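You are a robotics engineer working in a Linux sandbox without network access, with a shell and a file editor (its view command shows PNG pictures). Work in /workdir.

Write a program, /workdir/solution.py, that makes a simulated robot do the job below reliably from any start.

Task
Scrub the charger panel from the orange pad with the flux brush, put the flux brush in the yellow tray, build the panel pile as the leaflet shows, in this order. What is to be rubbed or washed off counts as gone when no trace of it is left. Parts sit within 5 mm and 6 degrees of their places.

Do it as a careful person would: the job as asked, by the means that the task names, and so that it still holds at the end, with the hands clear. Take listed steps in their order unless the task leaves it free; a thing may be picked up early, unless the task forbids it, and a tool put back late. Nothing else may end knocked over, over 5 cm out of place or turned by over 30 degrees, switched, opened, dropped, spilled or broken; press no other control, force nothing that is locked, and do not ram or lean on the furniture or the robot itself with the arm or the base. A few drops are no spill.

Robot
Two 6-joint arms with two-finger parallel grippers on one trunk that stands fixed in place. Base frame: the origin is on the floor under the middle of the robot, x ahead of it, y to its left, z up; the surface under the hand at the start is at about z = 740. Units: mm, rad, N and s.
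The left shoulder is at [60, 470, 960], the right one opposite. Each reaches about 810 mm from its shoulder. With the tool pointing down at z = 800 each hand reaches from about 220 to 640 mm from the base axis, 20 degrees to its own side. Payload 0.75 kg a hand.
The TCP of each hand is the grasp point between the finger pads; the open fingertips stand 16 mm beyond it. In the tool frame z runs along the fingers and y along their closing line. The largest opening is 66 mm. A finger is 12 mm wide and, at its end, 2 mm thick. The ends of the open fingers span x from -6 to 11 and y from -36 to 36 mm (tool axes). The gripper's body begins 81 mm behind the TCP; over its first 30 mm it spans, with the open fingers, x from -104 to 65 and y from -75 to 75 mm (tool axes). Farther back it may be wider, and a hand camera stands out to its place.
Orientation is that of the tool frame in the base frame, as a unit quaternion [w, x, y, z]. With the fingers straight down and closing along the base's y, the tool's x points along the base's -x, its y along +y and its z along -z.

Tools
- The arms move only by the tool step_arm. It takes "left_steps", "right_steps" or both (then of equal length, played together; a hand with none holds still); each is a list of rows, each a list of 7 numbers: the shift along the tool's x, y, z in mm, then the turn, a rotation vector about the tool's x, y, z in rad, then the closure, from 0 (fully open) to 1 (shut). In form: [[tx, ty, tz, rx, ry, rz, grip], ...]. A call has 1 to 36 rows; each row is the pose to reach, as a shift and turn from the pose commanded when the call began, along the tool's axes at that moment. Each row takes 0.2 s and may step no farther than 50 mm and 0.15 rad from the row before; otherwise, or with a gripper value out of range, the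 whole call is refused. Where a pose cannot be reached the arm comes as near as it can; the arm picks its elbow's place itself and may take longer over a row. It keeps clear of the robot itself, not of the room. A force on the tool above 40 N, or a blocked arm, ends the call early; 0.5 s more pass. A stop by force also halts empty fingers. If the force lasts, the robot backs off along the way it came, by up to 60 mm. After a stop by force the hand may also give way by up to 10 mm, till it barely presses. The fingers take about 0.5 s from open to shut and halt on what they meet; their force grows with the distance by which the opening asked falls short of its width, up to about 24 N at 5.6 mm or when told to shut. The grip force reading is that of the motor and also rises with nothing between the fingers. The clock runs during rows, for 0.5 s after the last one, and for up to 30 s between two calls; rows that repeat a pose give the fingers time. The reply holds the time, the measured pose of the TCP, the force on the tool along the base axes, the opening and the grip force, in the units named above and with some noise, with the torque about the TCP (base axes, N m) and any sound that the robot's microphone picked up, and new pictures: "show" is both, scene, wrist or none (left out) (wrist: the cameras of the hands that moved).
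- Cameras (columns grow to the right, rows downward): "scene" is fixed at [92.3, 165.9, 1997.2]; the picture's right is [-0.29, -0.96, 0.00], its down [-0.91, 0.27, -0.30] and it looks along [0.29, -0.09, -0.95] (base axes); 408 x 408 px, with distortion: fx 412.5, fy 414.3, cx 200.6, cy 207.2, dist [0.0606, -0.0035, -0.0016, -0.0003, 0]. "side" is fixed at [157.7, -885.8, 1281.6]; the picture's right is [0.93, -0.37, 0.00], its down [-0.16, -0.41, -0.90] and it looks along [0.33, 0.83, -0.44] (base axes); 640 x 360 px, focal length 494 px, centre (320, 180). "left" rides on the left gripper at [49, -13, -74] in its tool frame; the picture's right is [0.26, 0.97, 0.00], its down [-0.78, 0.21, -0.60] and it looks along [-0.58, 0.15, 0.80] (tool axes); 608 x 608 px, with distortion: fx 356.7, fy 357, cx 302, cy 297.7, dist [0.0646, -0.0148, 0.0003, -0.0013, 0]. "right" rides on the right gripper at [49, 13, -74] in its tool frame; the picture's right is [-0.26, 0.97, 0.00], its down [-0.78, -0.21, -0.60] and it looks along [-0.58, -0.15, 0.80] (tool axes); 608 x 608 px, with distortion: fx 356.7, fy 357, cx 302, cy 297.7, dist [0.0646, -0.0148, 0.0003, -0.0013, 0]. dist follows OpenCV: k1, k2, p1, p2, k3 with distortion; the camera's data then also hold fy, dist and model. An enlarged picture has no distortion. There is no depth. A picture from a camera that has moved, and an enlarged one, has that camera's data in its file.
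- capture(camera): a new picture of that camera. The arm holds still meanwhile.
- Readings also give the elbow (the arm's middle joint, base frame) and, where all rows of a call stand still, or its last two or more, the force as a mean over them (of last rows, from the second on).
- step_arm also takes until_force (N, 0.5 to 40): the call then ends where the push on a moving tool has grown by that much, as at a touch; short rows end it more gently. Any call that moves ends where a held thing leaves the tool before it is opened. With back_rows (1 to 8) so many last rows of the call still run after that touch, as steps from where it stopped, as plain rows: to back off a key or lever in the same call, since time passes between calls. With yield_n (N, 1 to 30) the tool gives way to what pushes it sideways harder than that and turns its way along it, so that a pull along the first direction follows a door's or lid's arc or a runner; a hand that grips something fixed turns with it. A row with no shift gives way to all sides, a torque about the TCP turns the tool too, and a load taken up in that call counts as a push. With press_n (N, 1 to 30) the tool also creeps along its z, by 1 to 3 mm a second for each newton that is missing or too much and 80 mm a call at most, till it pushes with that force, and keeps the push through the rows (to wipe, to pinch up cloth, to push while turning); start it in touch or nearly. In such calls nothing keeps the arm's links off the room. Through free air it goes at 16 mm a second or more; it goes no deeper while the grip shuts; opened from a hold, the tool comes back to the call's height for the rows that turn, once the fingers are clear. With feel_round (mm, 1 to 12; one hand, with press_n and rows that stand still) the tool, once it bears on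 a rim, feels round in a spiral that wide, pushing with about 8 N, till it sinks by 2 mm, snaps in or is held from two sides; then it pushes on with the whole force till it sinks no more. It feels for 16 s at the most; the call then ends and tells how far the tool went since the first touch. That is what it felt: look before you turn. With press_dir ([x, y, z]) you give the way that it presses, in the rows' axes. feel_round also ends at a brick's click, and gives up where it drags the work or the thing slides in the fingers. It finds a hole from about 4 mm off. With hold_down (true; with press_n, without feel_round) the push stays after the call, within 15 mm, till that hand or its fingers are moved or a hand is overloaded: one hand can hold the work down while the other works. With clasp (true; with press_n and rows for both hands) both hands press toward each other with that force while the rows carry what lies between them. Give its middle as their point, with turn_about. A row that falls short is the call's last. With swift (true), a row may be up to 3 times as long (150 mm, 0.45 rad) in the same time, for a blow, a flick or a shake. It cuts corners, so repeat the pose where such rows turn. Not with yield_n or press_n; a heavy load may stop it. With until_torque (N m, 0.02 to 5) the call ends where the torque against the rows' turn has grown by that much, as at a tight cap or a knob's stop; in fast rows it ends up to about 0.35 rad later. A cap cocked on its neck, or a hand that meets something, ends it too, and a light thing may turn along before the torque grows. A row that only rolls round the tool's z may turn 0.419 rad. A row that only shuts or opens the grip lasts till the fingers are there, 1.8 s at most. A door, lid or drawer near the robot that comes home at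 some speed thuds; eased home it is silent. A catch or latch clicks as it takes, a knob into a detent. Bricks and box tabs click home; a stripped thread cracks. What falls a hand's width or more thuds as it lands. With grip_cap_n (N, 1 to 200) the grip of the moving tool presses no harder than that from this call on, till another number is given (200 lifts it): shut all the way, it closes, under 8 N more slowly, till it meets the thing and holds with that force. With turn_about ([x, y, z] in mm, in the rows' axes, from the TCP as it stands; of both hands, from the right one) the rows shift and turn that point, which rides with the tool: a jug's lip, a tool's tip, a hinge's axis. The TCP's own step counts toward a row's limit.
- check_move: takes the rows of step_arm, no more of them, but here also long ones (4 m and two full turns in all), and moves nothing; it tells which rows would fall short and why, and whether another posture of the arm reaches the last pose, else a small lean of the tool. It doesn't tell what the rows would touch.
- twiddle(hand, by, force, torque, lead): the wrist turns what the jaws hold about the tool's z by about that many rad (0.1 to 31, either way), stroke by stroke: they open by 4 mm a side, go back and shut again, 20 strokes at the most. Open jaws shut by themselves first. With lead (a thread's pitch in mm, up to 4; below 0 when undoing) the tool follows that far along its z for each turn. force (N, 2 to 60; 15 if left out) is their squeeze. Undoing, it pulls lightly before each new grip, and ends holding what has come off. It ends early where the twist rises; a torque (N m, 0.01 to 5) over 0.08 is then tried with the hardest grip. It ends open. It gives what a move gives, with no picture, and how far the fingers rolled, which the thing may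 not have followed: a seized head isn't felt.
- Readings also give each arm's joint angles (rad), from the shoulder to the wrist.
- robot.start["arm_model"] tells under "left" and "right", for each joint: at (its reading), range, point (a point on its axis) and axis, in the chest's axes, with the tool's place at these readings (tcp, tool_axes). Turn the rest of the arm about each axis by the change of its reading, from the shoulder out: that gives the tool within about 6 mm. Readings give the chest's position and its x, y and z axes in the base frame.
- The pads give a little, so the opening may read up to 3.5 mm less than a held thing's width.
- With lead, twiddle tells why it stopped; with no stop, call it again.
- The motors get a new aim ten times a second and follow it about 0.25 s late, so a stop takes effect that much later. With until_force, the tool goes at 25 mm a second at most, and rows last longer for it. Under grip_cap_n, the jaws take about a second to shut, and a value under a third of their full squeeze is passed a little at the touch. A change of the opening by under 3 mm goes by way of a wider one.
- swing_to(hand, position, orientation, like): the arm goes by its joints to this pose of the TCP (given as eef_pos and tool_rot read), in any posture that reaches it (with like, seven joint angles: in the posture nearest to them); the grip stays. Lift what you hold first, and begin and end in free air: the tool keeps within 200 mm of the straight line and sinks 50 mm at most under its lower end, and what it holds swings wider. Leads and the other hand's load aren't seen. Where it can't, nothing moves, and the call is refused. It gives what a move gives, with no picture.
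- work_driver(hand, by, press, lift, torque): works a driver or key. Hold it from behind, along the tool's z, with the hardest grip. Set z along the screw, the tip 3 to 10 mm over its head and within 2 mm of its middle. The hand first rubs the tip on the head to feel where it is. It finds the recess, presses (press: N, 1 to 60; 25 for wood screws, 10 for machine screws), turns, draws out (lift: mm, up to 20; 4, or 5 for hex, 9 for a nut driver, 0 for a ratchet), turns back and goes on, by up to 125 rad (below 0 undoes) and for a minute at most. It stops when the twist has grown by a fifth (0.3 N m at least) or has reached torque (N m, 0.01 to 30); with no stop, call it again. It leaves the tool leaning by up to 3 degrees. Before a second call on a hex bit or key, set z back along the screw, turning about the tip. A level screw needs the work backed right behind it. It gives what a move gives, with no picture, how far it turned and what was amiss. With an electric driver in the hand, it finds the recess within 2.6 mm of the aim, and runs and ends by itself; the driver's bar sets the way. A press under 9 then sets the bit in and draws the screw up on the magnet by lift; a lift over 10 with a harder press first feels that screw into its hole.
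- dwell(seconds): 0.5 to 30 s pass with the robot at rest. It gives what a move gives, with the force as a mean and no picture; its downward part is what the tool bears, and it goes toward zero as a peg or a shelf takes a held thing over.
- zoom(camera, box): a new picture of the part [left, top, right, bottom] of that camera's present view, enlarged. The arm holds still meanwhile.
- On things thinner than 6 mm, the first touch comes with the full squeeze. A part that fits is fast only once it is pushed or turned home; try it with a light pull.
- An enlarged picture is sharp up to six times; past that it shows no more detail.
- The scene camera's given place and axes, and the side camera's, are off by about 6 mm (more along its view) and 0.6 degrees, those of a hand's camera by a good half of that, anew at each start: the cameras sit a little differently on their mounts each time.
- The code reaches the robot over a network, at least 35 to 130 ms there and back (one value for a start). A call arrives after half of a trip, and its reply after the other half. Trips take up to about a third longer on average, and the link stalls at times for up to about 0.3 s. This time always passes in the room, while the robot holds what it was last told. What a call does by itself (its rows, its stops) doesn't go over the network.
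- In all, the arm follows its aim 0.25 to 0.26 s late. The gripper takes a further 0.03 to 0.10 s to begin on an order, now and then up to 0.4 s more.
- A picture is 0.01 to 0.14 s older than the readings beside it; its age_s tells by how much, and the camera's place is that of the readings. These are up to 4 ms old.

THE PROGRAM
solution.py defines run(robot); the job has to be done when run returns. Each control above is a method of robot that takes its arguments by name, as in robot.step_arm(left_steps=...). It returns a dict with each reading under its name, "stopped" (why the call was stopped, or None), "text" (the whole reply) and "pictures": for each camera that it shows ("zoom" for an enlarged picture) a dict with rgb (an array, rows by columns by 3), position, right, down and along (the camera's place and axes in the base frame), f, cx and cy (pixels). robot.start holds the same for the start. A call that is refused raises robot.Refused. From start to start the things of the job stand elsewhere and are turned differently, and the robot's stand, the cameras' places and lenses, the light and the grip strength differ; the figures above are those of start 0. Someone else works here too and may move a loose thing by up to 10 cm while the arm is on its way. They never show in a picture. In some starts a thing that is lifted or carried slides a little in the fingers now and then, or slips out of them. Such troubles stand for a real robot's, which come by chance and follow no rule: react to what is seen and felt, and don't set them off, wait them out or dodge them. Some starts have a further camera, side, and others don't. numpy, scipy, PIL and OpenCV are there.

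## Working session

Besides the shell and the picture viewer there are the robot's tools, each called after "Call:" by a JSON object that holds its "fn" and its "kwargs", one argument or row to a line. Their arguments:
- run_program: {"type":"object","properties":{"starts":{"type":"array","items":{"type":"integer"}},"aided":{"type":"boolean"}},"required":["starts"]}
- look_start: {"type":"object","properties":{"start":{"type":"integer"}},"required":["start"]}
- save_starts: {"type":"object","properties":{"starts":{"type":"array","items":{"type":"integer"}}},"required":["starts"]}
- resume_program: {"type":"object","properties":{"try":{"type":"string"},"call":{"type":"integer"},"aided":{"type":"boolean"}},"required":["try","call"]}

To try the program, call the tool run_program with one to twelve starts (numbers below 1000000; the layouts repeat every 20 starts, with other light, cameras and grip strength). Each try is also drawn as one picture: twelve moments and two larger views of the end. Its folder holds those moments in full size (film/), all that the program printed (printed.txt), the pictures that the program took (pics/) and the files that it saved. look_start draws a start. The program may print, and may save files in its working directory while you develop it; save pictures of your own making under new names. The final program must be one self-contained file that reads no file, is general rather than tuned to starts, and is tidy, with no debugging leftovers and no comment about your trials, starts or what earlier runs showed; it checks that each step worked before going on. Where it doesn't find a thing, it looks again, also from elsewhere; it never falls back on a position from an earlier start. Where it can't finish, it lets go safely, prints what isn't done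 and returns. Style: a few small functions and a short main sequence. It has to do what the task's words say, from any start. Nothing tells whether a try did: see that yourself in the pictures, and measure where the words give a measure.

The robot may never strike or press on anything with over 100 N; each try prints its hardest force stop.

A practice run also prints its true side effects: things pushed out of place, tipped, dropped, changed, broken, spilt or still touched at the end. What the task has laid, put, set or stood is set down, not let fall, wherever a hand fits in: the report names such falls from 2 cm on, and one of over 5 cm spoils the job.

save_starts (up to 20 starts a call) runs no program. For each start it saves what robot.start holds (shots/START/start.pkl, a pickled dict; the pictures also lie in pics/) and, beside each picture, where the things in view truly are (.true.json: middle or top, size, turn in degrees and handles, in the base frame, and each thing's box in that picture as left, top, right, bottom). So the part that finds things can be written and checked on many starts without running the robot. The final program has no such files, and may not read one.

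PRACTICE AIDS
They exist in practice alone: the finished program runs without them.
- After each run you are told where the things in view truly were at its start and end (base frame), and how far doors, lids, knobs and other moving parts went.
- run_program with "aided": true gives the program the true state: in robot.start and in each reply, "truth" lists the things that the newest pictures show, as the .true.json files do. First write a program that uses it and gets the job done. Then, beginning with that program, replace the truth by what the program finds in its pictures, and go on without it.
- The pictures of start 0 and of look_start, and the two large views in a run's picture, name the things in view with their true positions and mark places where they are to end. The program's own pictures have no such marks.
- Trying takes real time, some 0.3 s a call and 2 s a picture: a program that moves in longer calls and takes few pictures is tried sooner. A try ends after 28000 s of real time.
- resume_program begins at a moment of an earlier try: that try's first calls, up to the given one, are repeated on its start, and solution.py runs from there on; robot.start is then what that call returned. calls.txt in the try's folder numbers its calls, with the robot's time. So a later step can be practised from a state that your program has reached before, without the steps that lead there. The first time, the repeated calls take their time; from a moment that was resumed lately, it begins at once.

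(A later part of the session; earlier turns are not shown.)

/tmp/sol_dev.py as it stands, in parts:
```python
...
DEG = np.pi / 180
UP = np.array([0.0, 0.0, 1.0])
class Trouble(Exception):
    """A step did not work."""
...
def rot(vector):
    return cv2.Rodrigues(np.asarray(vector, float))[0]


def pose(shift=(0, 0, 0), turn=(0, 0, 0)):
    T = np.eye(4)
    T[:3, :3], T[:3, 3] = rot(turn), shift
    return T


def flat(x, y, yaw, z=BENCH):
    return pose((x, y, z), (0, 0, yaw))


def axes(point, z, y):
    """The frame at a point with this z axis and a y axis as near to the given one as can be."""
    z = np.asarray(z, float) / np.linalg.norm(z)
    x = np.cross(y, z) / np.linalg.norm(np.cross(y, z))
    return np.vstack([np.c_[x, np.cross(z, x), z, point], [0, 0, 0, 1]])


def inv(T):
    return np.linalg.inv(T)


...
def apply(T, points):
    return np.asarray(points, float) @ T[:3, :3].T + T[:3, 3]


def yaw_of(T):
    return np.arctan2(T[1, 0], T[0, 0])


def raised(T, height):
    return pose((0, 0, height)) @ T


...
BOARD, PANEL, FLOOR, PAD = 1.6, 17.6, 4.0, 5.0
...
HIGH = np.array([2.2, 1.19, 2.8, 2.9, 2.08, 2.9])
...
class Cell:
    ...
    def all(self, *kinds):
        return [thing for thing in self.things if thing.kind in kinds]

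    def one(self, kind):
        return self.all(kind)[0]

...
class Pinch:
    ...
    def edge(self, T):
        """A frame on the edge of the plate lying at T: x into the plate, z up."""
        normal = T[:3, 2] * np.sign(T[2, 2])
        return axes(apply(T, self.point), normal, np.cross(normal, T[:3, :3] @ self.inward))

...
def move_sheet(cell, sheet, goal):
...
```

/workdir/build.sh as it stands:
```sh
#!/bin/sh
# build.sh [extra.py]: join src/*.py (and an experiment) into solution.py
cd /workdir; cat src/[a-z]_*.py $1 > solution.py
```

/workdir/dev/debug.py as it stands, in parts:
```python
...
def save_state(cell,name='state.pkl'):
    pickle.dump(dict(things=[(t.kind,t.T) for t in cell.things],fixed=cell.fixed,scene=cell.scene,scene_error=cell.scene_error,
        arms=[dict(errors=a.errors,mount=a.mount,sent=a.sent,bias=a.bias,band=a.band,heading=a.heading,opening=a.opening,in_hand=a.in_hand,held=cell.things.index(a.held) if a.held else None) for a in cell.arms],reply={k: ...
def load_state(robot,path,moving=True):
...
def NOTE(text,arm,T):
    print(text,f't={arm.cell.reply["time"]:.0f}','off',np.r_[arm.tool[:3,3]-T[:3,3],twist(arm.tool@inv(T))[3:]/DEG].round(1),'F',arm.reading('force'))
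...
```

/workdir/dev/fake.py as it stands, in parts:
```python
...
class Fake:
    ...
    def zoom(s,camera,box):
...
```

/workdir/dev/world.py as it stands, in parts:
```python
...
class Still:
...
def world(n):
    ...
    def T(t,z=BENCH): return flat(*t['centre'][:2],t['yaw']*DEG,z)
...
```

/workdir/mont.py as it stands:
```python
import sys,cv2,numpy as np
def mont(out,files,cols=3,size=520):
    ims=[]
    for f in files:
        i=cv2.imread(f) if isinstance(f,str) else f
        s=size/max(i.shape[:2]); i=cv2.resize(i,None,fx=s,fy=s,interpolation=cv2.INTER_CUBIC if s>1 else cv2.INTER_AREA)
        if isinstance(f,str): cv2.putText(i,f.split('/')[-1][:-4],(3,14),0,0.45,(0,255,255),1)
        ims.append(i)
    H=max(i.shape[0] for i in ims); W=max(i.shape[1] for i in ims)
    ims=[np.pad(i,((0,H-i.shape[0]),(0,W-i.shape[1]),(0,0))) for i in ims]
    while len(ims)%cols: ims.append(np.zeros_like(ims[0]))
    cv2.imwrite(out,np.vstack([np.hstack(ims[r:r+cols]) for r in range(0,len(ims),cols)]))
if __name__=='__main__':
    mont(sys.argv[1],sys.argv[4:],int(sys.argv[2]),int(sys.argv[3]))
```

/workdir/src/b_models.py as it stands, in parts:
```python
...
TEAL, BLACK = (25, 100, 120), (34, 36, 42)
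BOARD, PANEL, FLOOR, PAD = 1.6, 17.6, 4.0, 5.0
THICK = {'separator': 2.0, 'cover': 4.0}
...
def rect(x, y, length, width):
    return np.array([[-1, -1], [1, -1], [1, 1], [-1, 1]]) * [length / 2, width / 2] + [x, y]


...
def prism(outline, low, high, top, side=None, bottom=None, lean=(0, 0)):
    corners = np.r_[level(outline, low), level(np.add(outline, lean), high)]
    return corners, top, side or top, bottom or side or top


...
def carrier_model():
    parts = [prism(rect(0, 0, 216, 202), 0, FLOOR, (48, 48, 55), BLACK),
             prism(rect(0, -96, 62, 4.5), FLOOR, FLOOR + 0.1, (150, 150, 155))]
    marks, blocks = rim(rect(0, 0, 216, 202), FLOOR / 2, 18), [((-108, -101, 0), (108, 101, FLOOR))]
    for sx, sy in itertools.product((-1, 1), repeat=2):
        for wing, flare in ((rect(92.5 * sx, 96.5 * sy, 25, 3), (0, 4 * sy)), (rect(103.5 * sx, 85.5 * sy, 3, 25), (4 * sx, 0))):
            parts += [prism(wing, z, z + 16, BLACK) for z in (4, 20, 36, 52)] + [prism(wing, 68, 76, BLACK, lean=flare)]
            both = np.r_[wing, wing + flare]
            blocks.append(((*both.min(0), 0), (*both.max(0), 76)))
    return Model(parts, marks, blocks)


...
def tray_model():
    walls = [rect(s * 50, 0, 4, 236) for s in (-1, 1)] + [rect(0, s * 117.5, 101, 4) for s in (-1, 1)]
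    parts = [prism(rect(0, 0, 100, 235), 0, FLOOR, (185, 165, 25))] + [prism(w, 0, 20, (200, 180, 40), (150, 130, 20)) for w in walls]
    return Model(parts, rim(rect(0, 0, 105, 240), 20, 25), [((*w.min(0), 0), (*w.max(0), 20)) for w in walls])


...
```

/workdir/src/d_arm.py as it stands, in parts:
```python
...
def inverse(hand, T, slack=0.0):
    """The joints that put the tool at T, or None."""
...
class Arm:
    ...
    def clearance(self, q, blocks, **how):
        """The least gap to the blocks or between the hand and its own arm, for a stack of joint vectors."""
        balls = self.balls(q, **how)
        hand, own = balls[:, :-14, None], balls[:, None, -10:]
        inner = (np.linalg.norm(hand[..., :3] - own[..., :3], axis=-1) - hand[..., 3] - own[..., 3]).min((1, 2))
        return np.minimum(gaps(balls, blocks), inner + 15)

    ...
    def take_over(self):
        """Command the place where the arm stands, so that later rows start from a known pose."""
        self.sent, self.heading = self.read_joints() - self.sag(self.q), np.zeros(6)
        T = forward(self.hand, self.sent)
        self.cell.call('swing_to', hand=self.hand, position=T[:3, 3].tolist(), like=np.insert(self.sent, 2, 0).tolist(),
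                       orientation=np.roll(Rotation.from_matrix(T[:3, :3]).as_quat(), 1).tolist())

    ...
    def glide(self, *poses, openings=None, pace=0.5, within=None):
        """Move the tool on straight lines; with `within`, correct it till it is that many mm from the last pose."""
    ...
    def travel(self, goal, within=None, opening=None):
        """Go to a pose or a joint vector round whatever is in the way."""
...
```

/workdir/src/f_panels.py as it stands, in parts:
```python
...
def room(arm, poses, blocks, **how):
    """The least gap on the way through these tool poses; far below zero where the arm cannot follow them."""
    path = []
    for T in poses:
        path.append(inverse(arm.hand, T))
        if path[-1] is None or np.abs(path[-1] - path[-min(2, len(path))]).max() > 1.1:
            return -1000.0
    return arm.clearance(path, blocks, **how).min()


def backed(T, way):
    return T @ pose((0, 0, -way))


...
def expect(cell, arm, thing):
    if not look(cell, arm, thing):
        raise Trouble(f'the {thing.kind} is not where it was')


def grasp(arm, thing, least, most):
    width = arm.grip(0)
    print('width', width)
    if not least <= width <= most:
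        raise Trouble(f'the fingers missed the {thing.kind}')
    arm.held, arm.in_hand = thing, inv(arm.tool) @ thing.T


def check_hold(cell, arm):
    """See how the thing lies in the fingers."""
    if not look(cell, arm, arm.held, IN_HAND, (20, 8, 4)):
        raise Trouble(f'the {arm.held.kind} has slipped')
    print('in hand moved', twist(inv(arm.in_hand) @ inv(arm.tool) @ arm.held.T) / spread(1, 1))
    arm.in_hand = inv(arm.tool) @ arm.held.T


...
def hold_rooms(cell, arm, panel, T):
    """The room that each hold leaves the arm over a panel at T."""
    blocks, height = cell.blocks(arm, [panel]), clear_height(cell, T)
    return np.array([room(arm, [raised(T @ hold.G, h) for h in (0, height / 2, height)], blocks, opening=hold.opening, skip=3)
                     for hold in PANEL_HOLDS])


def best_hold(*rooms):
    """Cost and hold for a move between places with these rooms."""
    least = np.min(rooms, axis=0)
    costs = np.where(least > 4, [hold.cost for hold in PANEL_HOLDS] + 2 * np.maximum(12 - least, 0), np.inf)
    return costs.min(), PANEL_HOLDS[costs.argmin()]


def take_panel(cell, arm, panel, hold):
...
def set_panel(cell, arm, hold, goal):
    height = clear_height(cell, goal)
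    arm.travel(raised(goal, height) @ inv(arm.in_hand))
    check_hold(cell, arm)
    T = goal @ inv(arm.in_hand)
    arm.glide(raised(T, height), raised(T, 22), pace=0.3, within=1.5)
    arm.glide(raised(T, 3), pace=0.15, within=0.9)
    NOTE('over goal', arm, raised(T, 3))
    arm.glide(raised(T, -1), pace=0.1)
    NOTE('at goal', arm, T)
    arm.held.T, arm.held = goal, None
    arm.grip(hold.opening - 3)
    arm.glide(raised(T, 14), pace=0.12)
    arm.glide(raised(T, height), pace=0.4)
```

```bash
cd /workdir; python3 - <<'EOF'
p='src/f_panels.py'; s=open(p).read()
s=s.replace("    return arm.clearance(path, blocks, **how).min()\n","    return min(arm.clearance(path, blocks, **how).min(), 5 + 20 * (HIGH - np.abs(path))[:, [3, 5]].min())\n")
open(p,'w').write(s)
EOF
cat >> dev/debug.py <<'EOF'
def pile_truth(cell):
    r=cell.robot.zoom(camera='scene',box=[60,60,340,340]); ts=[t for t in r.get('truth',[]) if 'centre' in t]
    c=[t for t in ts if t['name']=='panel carrier']
    if not c: return
    C=flat(*c[0]['centre'][:2],c[0]['yaw']*DEG)
    print('   TRUE carrier',c[0]['centre'],c[0]['yaw'],[(t['name'][:4],apply(inv(C),t['centre']).round(1).tolist(),t['yaw']-c[0]['yaw'],t['tilt']) for t in ts if t is not c[0] and np.linalg.norm(np.subtract(t['centre'],c[0]['centre'])[:2])<130])
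EOF
cat > dev/x5.py <<'EOF'
def run(robot):
    cell=load_state(robot,'/workdir/runs/009_start0/state.pkl'); arm=cell.arms[0]
    for a in cell.arms: a.take_over()
    C=cell.one('carrier').T
    for xy,y in (((509,246),45),((647,261),-45)):
        panel=min(cell.all('panel'),key=lambda p:np.linalg.norm(p.T[:2,3]-xy)); goal=C@pose((0,y,FLOOR))
        cost,hold=best_hold(hold_rooms(cell,arm,panel,panel.T),hold_rooms(cell,arm,panel,goal)); print(cost,hold.G[:3,2:].T)
        take_panel(cell,arm,panel,hold); set_panel(cell,arm,hold,goal); pile_truth(cell)
    save_state(cell)
    print('STATE at',cell.reply['time'])
    move_sheet(cell,cell.one('separator'),C@pose((0,0,FLOOR+PANEL+1))); pile_truth(cell)
    save_state(cell,'state2.pkl')
EOF
cat dev/debug.py dev/x5.py > /tmp/x.py; ./build.sh /tmp/x.py
```

```text
(no output)
```

Call:
{"fn": "resume_program", "kwargs": {
  "try": "009_start0",
  "call": 43,
  "aided": true
}}

```text
start 0: the program ran to its end; ended at 224 s after 75 calls; force stops 0; side effects: none; picture: runs/014_start0/film.png
truly, at the start (base frame, mm): flux brush middle [371.0, -242.0, 747.0], turned 96.0 degrees; charger panel middle [389.0, 37.0, 754.0], turned 95.0 degrees; yellow tray top [585.0, -382.0, 744.0], turned -83.0 degrees; panel carrier middle [575.0, 34.0, 778.0], turned -89.0 degrees; charger panel middle [477.0, -185.0, 749.0], turned 85.0 degrees; charger panel middle [608.0, -192.0, 749.0], turned -86.0 degrees; separator sheet middle [588.0, 379.0, 838.0], turned -2.0 degrees; charger panel middle [375.0, 246.0, 749.0], turned 67.0 degrees; charger panel middle [509.0, 246.0, 749.0], turned -88.0 degrees; separator sheet middle [589.0, 419.0, 838.0], turned -2.0 degrees; charger panel middle [647.0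, 261.0, 749.0], turned -106.0 degrees; cardboard cover middle [591.0, 462.0, 838.0], turned -2.0 degrees; orange pad middle [389.0, 37.0, 742.0], turned -87.0 degrees; yellow tray middle [585.0, -382.0, 750.0], turned -83.0 degrees
truly, at the end (base frame, mm): flux brush middle [371.0, -242.0, 747.0], turned 96.0 degrees; charger panel middle [389.0, 37.0, 754.0], turned 95.0 degrees; yellow tray top [585.0, -382.0, 744.0], turned -83.0 degrees; panel carrier middle [575.0, 34.0, 778.0], turned -89.0 degrees; charger panel middle [477.0, -185.0, 749.0], turned 85.0 degrees; charger panel middle [608.0, -192.0, 749.0], turned -86.0 degrees; separator sheet middle [573.0, 35.0, 765.0], turned -89.0 degrees; charger panel middle [375.0, 246.0, 749.0], turned 67.0 degrees; charger panel middle [619.0, 36.0, 755.0], turned -89.0 degrees; separator sheet middle [589.0, 419.0, 838.0], turned -2.0 degrees; charger panel middle [529.0, 33.0, 755.0], turned -90.0 degrees; cardboard cover middle [591.0, 462.0, 838.0], turned -2.0 degrees; orange pad middle [389.0, 37.0, 742.0], turned -87.0 degrees; leaflet middle [835.0, -74.0, 873.0], turned -95.0 degrees; sheet holder middle [590.0, 422.0, 762.0], turned -92.0 degrees; yellow tray middle [585.0, -382.0, 750.0], turned -83.0 degrees
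truly, parts that move: bottom left small parts cabinet drawer slides from 0 (shut) to 125 (open) mm: 0 at the start, 0 to 0 on the way, 0 at the end
13.798205946539738 [[  0.     0.53  -0.85]
 [-54.7  -11.71  23.57]]
look 1 panel 78/79 [ 1.2 -0.8  1.  -0.  -0.2 -0.1]
look 2 panel 41/46 [-0.7  0.1  0.9 -0.2  0.1 -0.2]
at hold t=130 off [ 0.8  1.   0.6  0.2 -0.1  0.1] F [-6.5, 3.4, 7.0]
width 22.9
look 3 panel 22/28 [ 0.4 -0.4  0.1 -0.  -0.7 -0.6]
in hand moved [ 0.42  0.38  0.12  0.67 -0.05 -0.57]
look 4 panel 20/28 [-0.  -0.  -0.2  0.2  0.3  0. ]
in hand moved [ 0.02 -0.02 -0.16 -0.31  0.22  0.02]
over goal t=146 off [ 0.5 -0.6 -0.1 -0.2 -0.2 -0.2] F [4.8, -6.0, 4.5]
at goal t=147 off [ 0.5 -0.6  3.4 -0.  -0.4  0.1] F [-4.7, 5.0, 5.1]
   TRUE carrier [575.0, 34.0, 778.0] -89.0 [('char', [-1.2, 44.0, 15.0], 0.0, 0)]
10.398205946539903 [[  0.     0.53  -0.85]
 [ 25.3  -11.71  23.57]]
look 5 panel 80/81 [ 1.4 -1.5  2.1  0.1 -0.   0.1]
look 6 panel 41/48 [-0.4  0.4  0.2  0.2  0.   0.3]
at hold t=162 off [ 0.  -0.2  0.1  0.  -0.3 -0.1] F [-6.8, 4.1, 5.0]
width 23.1
look 7 panel 21/25 [ 0.4 -0.2 -0.4 -0.5 -0.5  0. ]
in hand moved [ 0.09  0.48 -0.37  0.67 -0.38  0.01]
look 8 panel 20/25 [-0.1  0.1 -0.   0.   0.2  0.1]
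in hand moved [-0.1  -0.1  -0.01 -0.21  0.05  0.09]
over goal t=176 off [-0.   0.3 -0.4  0.2 -0.  -0.2] F [-14.6, 19.5, 3.7]
at goal t=178 off [ 1.6  0.3  2.2  0.1 -0.2 -0.1] F [-13.1, 18.2, 6.6]
   TRUE carrier [575.0, 34.0, 778.0] -89.0 [('char', [-1.2, 44.0, 15.0], 0.0, 0), ('char', [0.2, -46.0, 15.0], -1.0, 0)]
STATE at 182.8
left Pinch(point=(0, 93, 0), inward=(0, -1, 0), span=172, depth=22) [ 0. -1.  0.] 20.0 32.0
look 9 separator 8/8 [-0.3  0.  -0.   0.4 -0.   0.2]
at sheet t=195 off [ 0.  -0.6 -0.5 -0.  -0.   0.1] F [13.9, -2.9, 3.8]
width 1.4
shut t=196 off [-0.   0.5 -0.5 -0.   0.  -0. ] F [-9.4, 1.6, -0.1]
snap 10
up t=199 off [-0.3  0.1  0.4 -0.1 -0.1 -0.1] F [-14.6, 3.4, -2.6]
snap 11
look 12 separator 30/31 [-0.  0. -0.  0.  0. -0.]
above t=210 off [-0.  -0.2 -0.1  0.1  0.2 -0.1] F [6.1, -13.5, -8.8]
down t=212 off [-0.3  0.5  0.7  0.1  0.2 -0.1] F [-6.1, 11.2, 4.9]
down t=214 off [-0.2  0.7  0.8  0.1  0.1  0. ] F [-6.6, 11.7, 6.0]
down t=216 off [-0.3  0.7  1.6  0.1  0.  -0.1] F [-5.1, 10.8, 6.6]
last t=220 off [-1.3  0.6 -2.2  0.5 -0.  -0.3] F [-0.1, -1.2, -6.5]
snap 13
   TRUE carrier [575.0, 34.0, 778.0] -89.0 [('sepa', [-1.0, -2.0, 25.0], 0.0, 180), ('char', [-1.2, 44.0, 15.0], 0.0, 0), ('char', [0.2, -46.0, 15.0], -1.0, 0)]
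```

```bash
cd /workdir; cat runs/014_start0/printed.txt | sed 's/  */ /g' | head -34
```

```text
13.798205946539738 [[ 0. 0.53 -0.85]
 [-54.7 -11.71 23.57]]
look 1 panel 78/79 [ 1.2 -0.8 1. -0. -0.2 -0.1]
look 2 panel 41/46 [-0.7 0.1 0.9 -0.2 0.1 -0.2]
at hold t=130 off [ 0.8 1. 0.6 0.2 -0.1 0.1] F [-6.5, 3.4, 7.0]
width 22.9
look 3 panel 22/28 [ 0.4 -0.4 0.1 -0. -0.7 -0.6]
in hand moved [ 0.42 0.38 0.12 0.67 -0.05 -0.57]
look 4 panel 20/28 [-0. -0. -0.2 0.2 0.3 0. ]
in hand moved [ 0.02 -0.02 -0.16 -0.31 0.22 0.02]
over goal t=146 off [ 0.5 -0.6 -0.1 -0.2 -0.2 -0.2] F [4.8, -6.0, 4.5]
at goal t=147 off [ 0.5 -0.6 3.4 -0. -0.4 0.1] F [-4.7, 5.0, 5.1]
 TRUE carrier [575.0, 34.0, 778.0] -89.0 [('char', [-1.2, 44.0, 15.0], 0.0, 0)]
10.398205946539903 [[ 0. 0.53 -0.85]
 [ 25.3 -11.71 23.57]]
look 5 panel 80/81 [ 1.4 -1.5 2.1 0.1 -0. 0.1]
look 6 panel 41/48 [-0.4 0.4 0.2 0.2 0. 0.3]
at hold t=162 off [ 0. -0.2 0.1 0. -0.3 -0.1] F [-6.8, 4.1, 5.0]
width 23.1
look 7 panel 21/25 [ 0.4 -0.2 -0.4 -0.5 -0.5 0. ]
in hand moved [ 0.09 0.48 -0.37 0.67 -0.38 0.01]
look 8 panel 20/25 [-0.1 0.1 -0. 0. 0.2 0.1]
in hand moved [-0.1 -0.1 -0.01 -0.21 0.05 0.09]
over goal t=176 off [-0. 0.3 -0.4 0.2 -0. -0.2] F [-14.6, 19.5, 3.7]
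at goal t=178 off [ 1.6 0.3 2.2 0.1 -0.2 -0.1] F [-13.1, 18.2, 6.6]
 TRUE carrier [575.0, 34.0, 778.0] -89.0 [('char', [-1.2, 44.0, 15.0], 0.0, 0), ('char', [0.2, -46.0, 15.0], -1.0, 0)]
STATE at 182.8
left Pinch(point=(0, 93, 0), inward=(0, -1, 0), span=172, depth=22) [ 0. -1. 0.] 20.0 32.0
look 9 separator 8/8 [-0.3 0. -0. 0.4 -0. 0.2]
at sheet t=195 off [ 0. -0.6 -0.5 -0. -0. 0.1] F [13.9, -2.9, 3.8]
width 1.4
shut t=196 off [-0. 0.5 -0.5 -0. 0. -0. ] F [-9.4, 1.6, -0.1]
snap 10
up t=199 off [-0.3 0.1 0.4 -0.1 -0.1 -0.1] F [-14.6, 3.4, -2.6]
```

```bash
cd /workdir; python3 mont.py pics/a.png 3 480 runs/014_start0/look0{04,09,10,11,12,13}.jpg; grep -n "182.8" runs/014_start0/calls.txt; tail -2 runs/014_start0/calls.txt
```

```text
89:89 182.8 s step_arm
117 223.3 s step_arm
118 223.5 s zoom
```

View /workdir/pics/a.png

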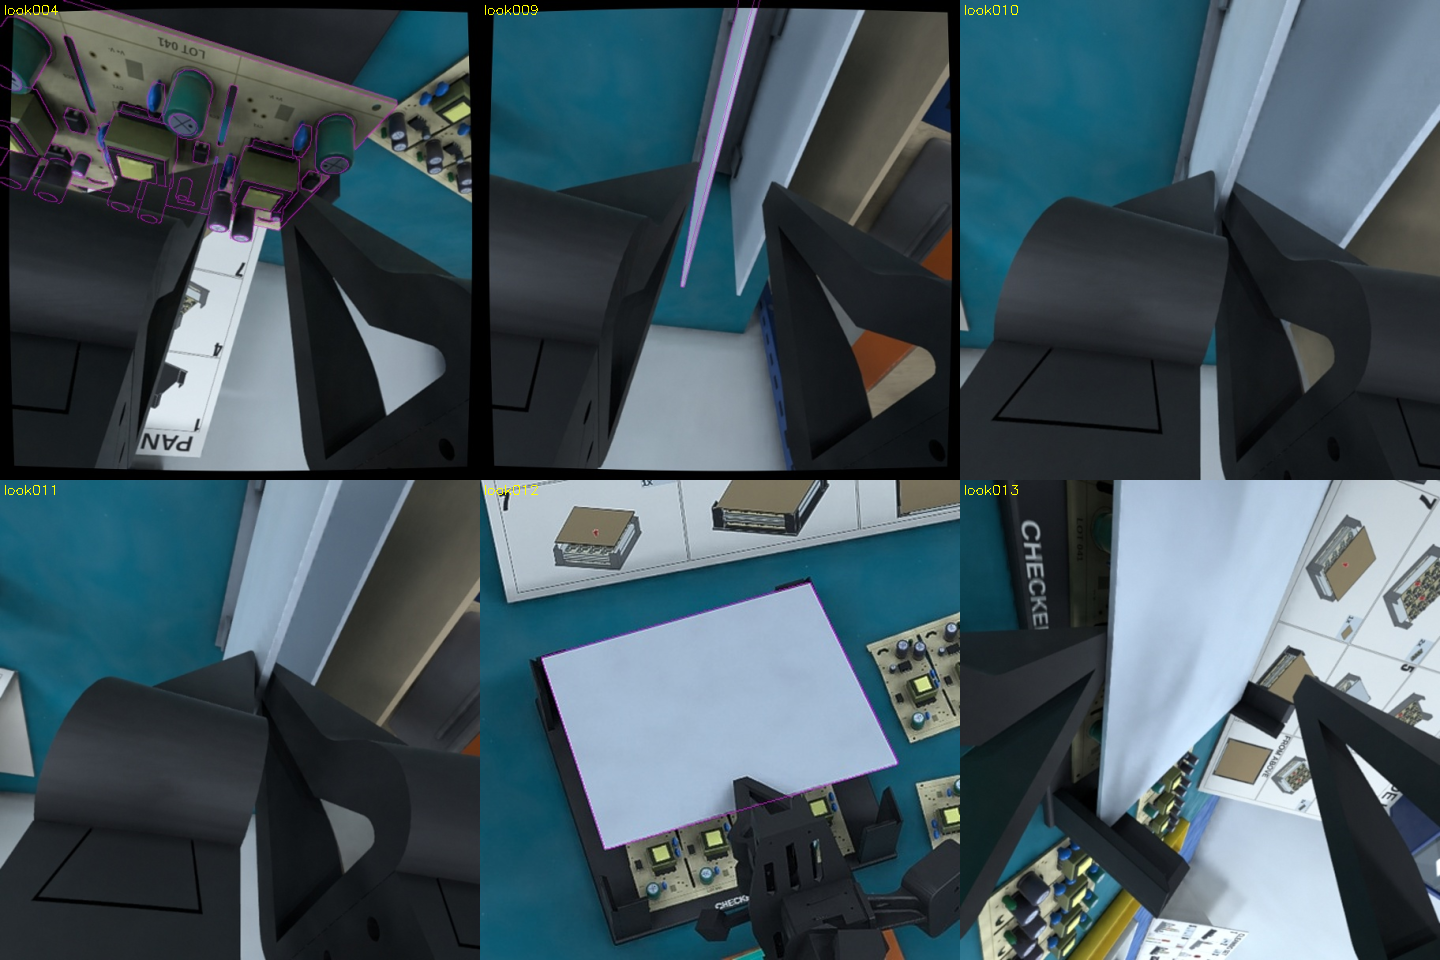

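```bash
cd /workdir; python3 - <<'EOF'
p='src/b_models.py'; s=open(p).read()
s=s.replace("BOARD, PANEL, FLOOR, PAD = 1.6, 17.6, 4.0, 5.0","BOARD, PANEL, FLOOR, TRAY, PAD = 1.6, 17.6, 6.0, 4.0, 5.0")
s=s.replace("prism(rect(0, 0, 100, 235), 0, FLOOR,","prism(rect(0, 0, 100, 235), 0, TRAY,").replace("for z in (4, 20, 36, 52)]","for z in (FLOOR, 20, 36, 52)]")
open(p,'w').write(s)
p='src/f_panels.py'; s=open(p).read()
s=s.replace("arm.glide(raised(T, 3), pace=0.15, within=0.9)\n    NOTE('over goal', arm, raised(T, 3))\n    arm.glide(raised(T, -1), pace=0.1)","arm.glide(raised(T, 5), pace=0.15, within=0.9)\n    NOTE('over goal', arm, raised(T, 5))\n    arm.glide(T, pace=0.1)")
open(p,'w').write(s)
EOF
cat > src/h_brush.py <<'EOF'

# ---------------------------------------------------------------- the brush

BRUSH_OPENING = 30.0
BRISTLES = (57, -31.8)


def brush_holds(brush):
    """Holds on the slanted neck from above, the tool leaning towards the handle, as (lean, tool pose in the brush's frame)."""
    up, across = np.sign(brush.T[2, 2]), np.array([0.56, 0.83, 0])
    for lean, side in itertools.product(np.array([0, 15, 30]) * DEG, (1, -1)):
        z = rot(-across * lean * up) @ (-UP * up)
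        tips = np.array([7, -2, 0]) + z * (5.3 - 6 * np.sin(lean)) / np.cos(lean)
        yield lean, axes(tips, z, across * side) @ pose((-2.5, 0, -16))


def scrubbing(panel, spot, heading, roll):
    """The brush's pose with its bristles on a spot of the solder side, rolled onto one edge."""
    return (flat(*apply(panel.T, (*spot, 0))[:2], heading, panel.T[2, 3]) @ pose(turn=(np.pi / 2 - roll, 0, 0))
            @ pose((-BRISTLES[0], -BRISTLES[1], 5 * np.sign(roll))))


def plan_scrub(cell, brush, panel, rolls=(16, 22, 28, 34, 40)):
    plans, up = [], np.sign(brush.T[2, 2])
    for arm in cell.arms:
        blocks = cell.blocks(arm, [brush])
        for lean, G in brush_holds(brush):
            if room(arm, [brush.T @ G, raised(brush.T @ G, 40)], blocks, opening=BRUSH_OPENING, skip=3) < 4:
                continue
            handle = apply(inv(G), [(-91, 18, 0), (-91, 30, 0), (-50, 10, 0)])
            for heading, roll in itertools.product(yaw_of(panel.T) + np.arange(0, 360, 15) * DEG, np.array(rolls) * DEG * up):
                poses = [scrubbing(panel, spot, heading, roll) @ G for spot in ((-55, -25), (55, -25), (55, 35), (-55, 35))]
                gap = room(arm, poses + [raised(poses[-1], 40)], blocks, opening=12, load=handle, skip=3)
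                if gap > 6:
                    cost = abs(roll) / DEG + 20 * abs(np.cos(heading - yaw_of(panel.T))) + lean * 8 + max(16 - gap, 0) + 10 * (G[0, 0] < 0)
                    plans.append((cost, arm, G, heading, roll))
    if not plans:
        raise Trouble('no way to bring the brush to the panel')
    return min(plans, key=lambda plan: plan[0])[1:]


def take_brush(cell, arm, brush, G):
    arm.travel(backed(brush.T @ G, 110), opening=BRUSH_OPENING)
    expect(cell, arm, brush)
    arm.glide(raised(brush.T @ G, 22), within=2)
    expect(cell, arm, brush)
    arm.glide(raised(brush.T @ G, 13), pace=0.2, within=1.2)
    arm.glide(brush.T @ G, pace=0.15)
    NOTE('at brush', arm, brush.T @ G)
    grasp(arm, brush, 5, 18)
    arm.glide(raised(arm.tool, 40), pace=0.25)
    check_hold(cell, arm)
EOF
cat > /tmp/t.py <<'EOF'
import sys; sys.path.insert(0,'/workdir/dev')
from world import *
for n in range(20):
    c=world(n); t=time.time()
    p=[p for p in c.all('panel') if p.T[2,2]<0][0]
    try:
        arm,G,h,r=plan_scrub(c,c.one('brush'),p); T=scrubbing(p,(0,0),h,r)@G
        print(n,arm.hand,'lean',round(np.degrees(np.arccos(-G[2,2]))),'cam',G[0,0].round(1),'head',round((h-yaw_of(p.T))/DEG),'roll',round(r/DEG),'toolz',T[:3,2],inverse(arm.hand,T),round(time.time()-t,1))
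    except Trouble as e: print(n,e)
EOF
python3 /tmp/t.py
```

```text
0 right lean 15 cam 0.8 head 270 roll 16 toolz [ 0.14  0.9  -0.41] [0.9  0.75 1.85 2.39 0.72 2.47] 0.3
1 right lean 15 cam 0.8 head 270 roll 16 toolz [ 0.21  0.89 -0.41] [0.98 0.73 1.93 2.64 0.71 2.33] 0.3
2 no way to bring the brush to the panel
3 right lean 15 cam 0.8 head 270 roll 16 toolz [ 0.25  0.88 -0.41] [0.76 0.62 2.25 2.51 0.93 2.26] 0.5
4 no way to bring the brush to the panel
5 no way to bring the brush to the panel
6 right lean 15 cam 0.8 head 270 roll 16 toolz [ 0.26  0.88 -0.41] [0.96 0.73 1.91 2.67 0.69 2.32] 0.2
7 right lean 15 cam 0.8 head 270 roll 16 toolz [ 0.18  0.9  -0.41] [0.86 0.69 2.02 2.46 0.8  2.37] 0.3
8 right lean 15 cam -0.8 head 315 roll 40 toolz [-0.4   0.55 -0.73] [0.93 0.9  1.23 0.9  0.98 0.16] 0.1
9 no way to bring the brush to the panel
10 right lean 0 cam -0.8 head 255 roll 28 toolz [ 0.15  0.87 -0.47] [ 0.98  0.7   1.94  2.51  0.64 -0.65] 0.1
11 right lean 15 cam 0.8 head 270 roll 16 toolz [ 0.28  0.87 -0.41] [0.74 0.63 2.24 2.53 0.92 2.26] 0.4
12 no way to bring the brush to the panel
13 right lean 30 cam 0.7 head 345 roll 28 toolz [-0.5   0.56 -0.65] [0.74 0.62 1.86 1.1  1.02 2.63] 0.3
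14 right lean 15 cam -0.8 head 330 roll 22 toolz [-0.65  0.57 -0.5 ] [ 0.69  0.89  1.45  1.09  1.32 -0.26] 0.2
15 no way to bring the brush to the panel
16 right lean 15 cam -0.8 head 330 roll 40 toolz [-0.47  0.49 -0.73] [ 0.87  0.83  1.37  0.89  1.06 -0.02] 0.2
17 no way to bring the brush to the panel
18 right lean 15 cam 0.8 head 285 roll 22 toolz [ 0.2   0.84 -0.5 ] [1.   0.67 1.94 2.57 0.57 2.37] 0.2
19 no way to bring the brush to the panel
```

```bash
cd /workdir; ls; ls runs dev data; wc -l src/*; cat src/a_base.py src/b_models.py
```

```text
build.sh
data
dev
dump.py
mont.py
pics
runs
shots
solution.py
src
start0
data:
m0.pkl
m1.pkl
m2.pkl
m3.pkl

dev:
__pycache__
cal_s0.py
debug.py
fake.py
kin.py
panelfit.pkl
t1.py
t2.py
t3.py
util.py
vis0.py
world.py
x1.py
x2.py
x3.py
x4.py
x5.py

runs:
002_start0
003_start0
004_start0
005_start0
006_start0
007_start0
008_start0
008_start1
008_start2
008_start3
009_start0
010_start0
011_start0
012_start0
013_start0
014_start0
   68 src/a_base.py
  136 src/b_models.py
  188 src/c_vision.py
  256 src/d_arm.py
  258 src/e_cell.py
  126 src/f_panels.py
  137 src/g_plates.py
   52 src/h_brush.py
 1221 total
import itertools
from dataclasses import dataclass, replace

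import cv2
import numpy as np
from scipy.optimize import least_squares
from scipy.spatial.transform import Rotation

BENCH = 740.0
DEG = np.pi / 180
UP = np.array([0.0, 0.0, 1.0])


class Trouble(Exception):
    """A step did not work."""


# ---------------------------------------------------------------- poses

def rot(vector):
    return cv2.Rodrigues(np.asarray(vector, float))[0]


def pose(shift=(0, 0, 0), turn=(0, 0, 0)):
    T = np.eye(4)
    T[:3, :3], T[:3, 3] = rot(turn), shift
    return T


def flat(x, y, yaw, z=BENCH):
    return pose((x, y, z), (0, 0, yaw))


def axes(point, z, y):
    """The frame at a point with this z axis and a y axis as near to the given one as can be."""
    z = np.asarray(z, float) / np.linalg.norm(z)
    x = np.cross(y, z) / np.linalg.norm(np.cross(y, z))
    return np.vstack([np.c_[x, np.cross(z, x), z, point], [0, 0, 0, 1]])


def inv(T):
    return np.linalg.inv(T)


def twist(T):
    """Shift and rotation vector of a pose."""
    return np.r_[T[:3, 3], Rotation.from_matrix(T[:3, :3]).as_rotvec()]


def apply(T, points):
    return np.asarray(points, float) @ T[:3, :3].T + T[:3, 3]


def yaw_of(T):
    return np.arctan2(T[1, 0], T[0, 0])


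def raised(T, height):
    return pose((0, 0, height)) @ T


def distance(A, B):
    return np.linalg.norm(A[:3, 3] - B[:3, 3])


def spread(mm, degrees):
    return np.r_[np.broadcast_to(mm, 3), np.broadcast_to(degrees, 3) * DEG].astype(float)


# ---------------------------------------------------------------- what the things look like

TEAL, BLACK = (25, 100, 120), (34, 36, 42)
BOARD, PANEL, FLOOR, TRAY, PAD = 1.6, 17.6, 6.0, 4.0, 5.0
THICK = {'separator': 2.0, 'cover': 4.0}


@dataclass
class Model:
    parts: list        # coloured prisms, to draw it
    marks: list        # points that show well in a picture
    blocks: list       # boxes (low corner, high corner) to keep clear of


@dataclass(eq=False)
class Thing:
    kind: str
    T: np.ndarray

    @property
    def model(self):
        return MODELS[self.kind]

    def shell(self, gap=25):
        """Points all over the outside of the thing, in its own frame."""
        return np.array([point for low, high in self.model.blocks for point in itertools.product(
            *(np.linspace(a, b, 2 + int((b - a) / gap)) for a, b in zip(low, high)))])


def rect(x, y, length, width):
    return np.array([[-1, -1], [1, -1], [1, 1], [-1, 1]]) * [length / 2, width / 2] + [x, y]


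def disc(x, y, radius):
    angles = np.arange(12) * np.pi / 6
    return np.c_[np.cos(angles), np.sin(angles)] * radius + [x, y]


def level(outline, z):
    return np.c_[outline, np.full(len(outline), z)]


def prism(outline, low, high, top, side=None, bottom=None, lean=(0, 0)):
    corners = np.r_[level(outline, low), level(np.add(outline, lean), high)]
    return corners, top, side or top, bottom or side or top


def rim(outline, z, gap):
    """Evenly spaced points round an outline."""
    return [point for a, b in zip(level(outline, z), np.roll(level(outline, z), -1, 0))
            for point in np.linspace(a, b, max(1, round(np.linalg.norm(b - a) / gap)), endpoint=False)]


def panel_model():
    dark, slot = (45, 48, 52), (15, 50, 60)
    parts = [prism(rect(0, 0, 160, 86), 0, BOARD, (170, 170, 138), (110, 110, 85), (45, 185, 200))]
    marks = rim(rect(0, 0, 160, 86), BOARD / 2, 27)
    for x in (-60, -20, 20, 60):
        parts += [prism(rect(x + 3, -8, 14, 20), BOARD, 5, dark),
                  prism(rect(x + 3, -8, 18.4, 16), 3, 15, (75, 88, 55)),
                  prism(rect(x + 3, -8, 16, 14), 15, 15.5, dark),
                  prism(rect(x + 3, -8, 10.8, 10.6), 15.5, 16.4, (200, 215, 130)),
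                  prism(rect(x - 14.5, -7, 4.6, 6.5), BOARD, 5, dark),
                  prism(rect(x, 15.5, 9.4, 6.6), BOARD, 5, dark)]
        marks += [(x + 3 + dx, -8 + dy, 16.4) for dx in (-5.4, 5.4) for dy in (-5.3, 5.3)]
        marks += [(x - 14.5, -7, 5), (x, 15.5, 5), (x + 15.5, 1, 10), (x + 15.5, -7.5, 10), (x - 1.5, -28.5, 10)]
        for dx, y, radius, height, sleeve in ((-10, -31.1, 4.9, 14.6, (35, 105, 95)), (2, 27, 4.9, 17.1, (62, 62, 82)),
                                              (12.9, 21, 4.9, 17.1, (62, 62, 82)), (-10, 16, 2.5, 9.6, (62, 70, 85))):
            parts += [prism(disc(x + dx, y, radius), BOARD, height - 0.1, sleeve),
                      prism(disc(x + dx, y, radius * 0.7), height - 0.1, height, (175, 190, 212))]
            marks.append((x + dx, y, height))
        parts += [prism(rect(x + dx, y, 2.8, 5.8), 4, 10, (35, 85, 170)) for dx, y in ((15.5, 1), (15.5, -7.5), (-1.5, -28.5))]
        for chip in ((x - 7.3, 22.5, 6.2, 4.4), (x + 11.7, 20.5, 4.6, 4.6), (x + 5.2, -30, 4.4, 3.4)):
            parts.append(prism(rect(*chip), -0.4, -0.2, (50, 62, 70)))
            marks.append((*chip[:2], -0.4))
        cuts = [rect(x - 10.8, 35, 8, 2.8)]
        if x < 60:
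            marks += [(x + 20, y, BOARD) for y in (-35, -11, 37)]
            cuts += [rect(x + 20, -23, 2, 24), [(x + 19.7, -5), (x + 20.3, -5), (x + 21.5, 37), (x + 18.5, 37)]]
        parts += [prism(cut, z, z + 0.1, slot) for cut in cuts for z in (-0.1, BOARD)]
    return Model(parts, marks, [((-80, -43, 0), (80, 43, PANEL))])


def carrier_model():
    parts = [prism(rect(0, 0, 216, 202), 0, FLOOR, (48, 48, 55), BLACK),
             prism(rect(0, -96, 62, 4.5), FLOOR, FLOOR + 0.1, (150, 150, 155))]
    marks, blocks = rim(rect(0, 0, 216, 202), FLOOR / 2, 18), [((-108, -101, 0), (108, 101, FLOOR))]
    for sx, sy in itertools.product((-1, 1), repeat=2):
        for wing, flare in ((rect(92.5 * sx, 96.5 * sy, 25, 3), (0, 4 * sy)), (rect(103.5 * sx, 85.5 * sy, 3, 25), (4 * sx, 0))):
            parts += [prism(wing, z, z + 16, BLACK) for z in (FLOOR, 20, 36, 52)] + [prism(wing, 68, 76, BLACK, lean=flare)]
            both = np.r_[wing, wing + flare]
            blocks.append(((*both.min(0), 0), (*both.max(0), 76)))
    return Model(parts, marks, blocks)


def brush_model():
    spine = np.array([(-91, 24.5), (-5, 6), (17, -9), (26, -11.7), (92, -11.7)])
    half = np.array([[0, 6.2], [0, 6.6], [0, 6], [0, 5], [0, 5]])
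    parts = [prism(rect(57, -24, 61, 15.5), -4, 4, (40, 42, 46))]
    for share, top, colour in ((1, 2, (26, 32, 38)), (0.6, 6, (58, 64, 72))):
        low, high = spine - half * share, spine + half * share
        parts += [prism([low[i], low[i + 1], high[i + 1], high[i]], top - 4, top, colour) for i in range(4)]
    marks = rim(np.r_[spine - half, (spine + half)[::-1]], 0, 14) + rim(rect(57, -24, 61, 15.5), 0, 15)
    return Model(parts, marks, [((-91, 8, -7), (-45, 31, 7)), ((-45, -16, -7), (26, 20, 7)), ((26, -31.5, -7), (92, -7, 7))])


def tray_model():
    walls = [rect(s * 50, 0, 4, 236) for s in (-1, 1)] + [rect(0, s * 117.5, 101, 4) for s in (-1, 1)]
    parts = [prism(rect(0, 0, 100, 235), 0, TRAY, (185, 165, 25))] + [prism(w, 0, 20, (200, 180, 40), (150, 130, 20)) for w in walls]
    return Model(parts, rim(rect(0, 0, 105, 240), 20, 25), [((*w.min(0), 0), (*w.max(0), 20)) for w in walls])


def holder_model():
    prongs = [rect(x + dx, y, 3, 22) for x in (-40, 0, 40) for dx in (-4, 4) for y in (-66, 66)]
    parts = [prism(rect(0, 0, 104, 180), 0, 5, (80, 90, 108))] + [prism(p, 5, 45, (70, 82, 95)) for p in prongs]
    return Model(parts, rim(rect(0, 0, 104, 180), 5, 30), [((-52, -90, 0), (52, 90, 45))])


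def slab_model(length, width, low, high, face, edge, gap=22):
    outline = rect(0, 0, length, width)
    return Model([prism(outline, low, high, face, edge, face)], rim(outline, (low + high) / 2, gap),
                 [((-length / 2, -width / 2, low), (length / 2, width / 2, high))])


MODELS = {'panel': panel_model(), 'carrier': carrier_model(), 'brush': brush_model(), 'tray': tray_model(),
          'holder': holder_model(), 'pad': slab_model(190, 100, 0, PAD, (160, 80, 42), (120, 60, 30)),
          'separator': slab_model(200, 186, -1, 1, (150, 170, 192), (185, 200, 220)),
          'cover': slab_model(200, 186, -2, 2, (110, 98, 75), (150, 135, 110)),
          'leaflet': slab_model(420, 297, -3, 0, (175, 185, 195), (175, 185, 195), 40)}
ON_ITS_SIDE = pose((0, 0, 7))
PARTS_DOWN = pose((0, 0, PANEL), (np.pi, 0, 0))
LEANING = pose((0, 67.5, 132), (63 * DEG, 0, 0))
RACK = [('holder', np.eye(4))] + [(kind, axes((x + 93 * tilt, 0, 98), (1, 0, -tilt), (0, 0, 1))) for kind, x, tilt in
                                  (('separator', 40, 0.033), ('separator', 0, 0.033), ('cover', -40, 0.0))]
```

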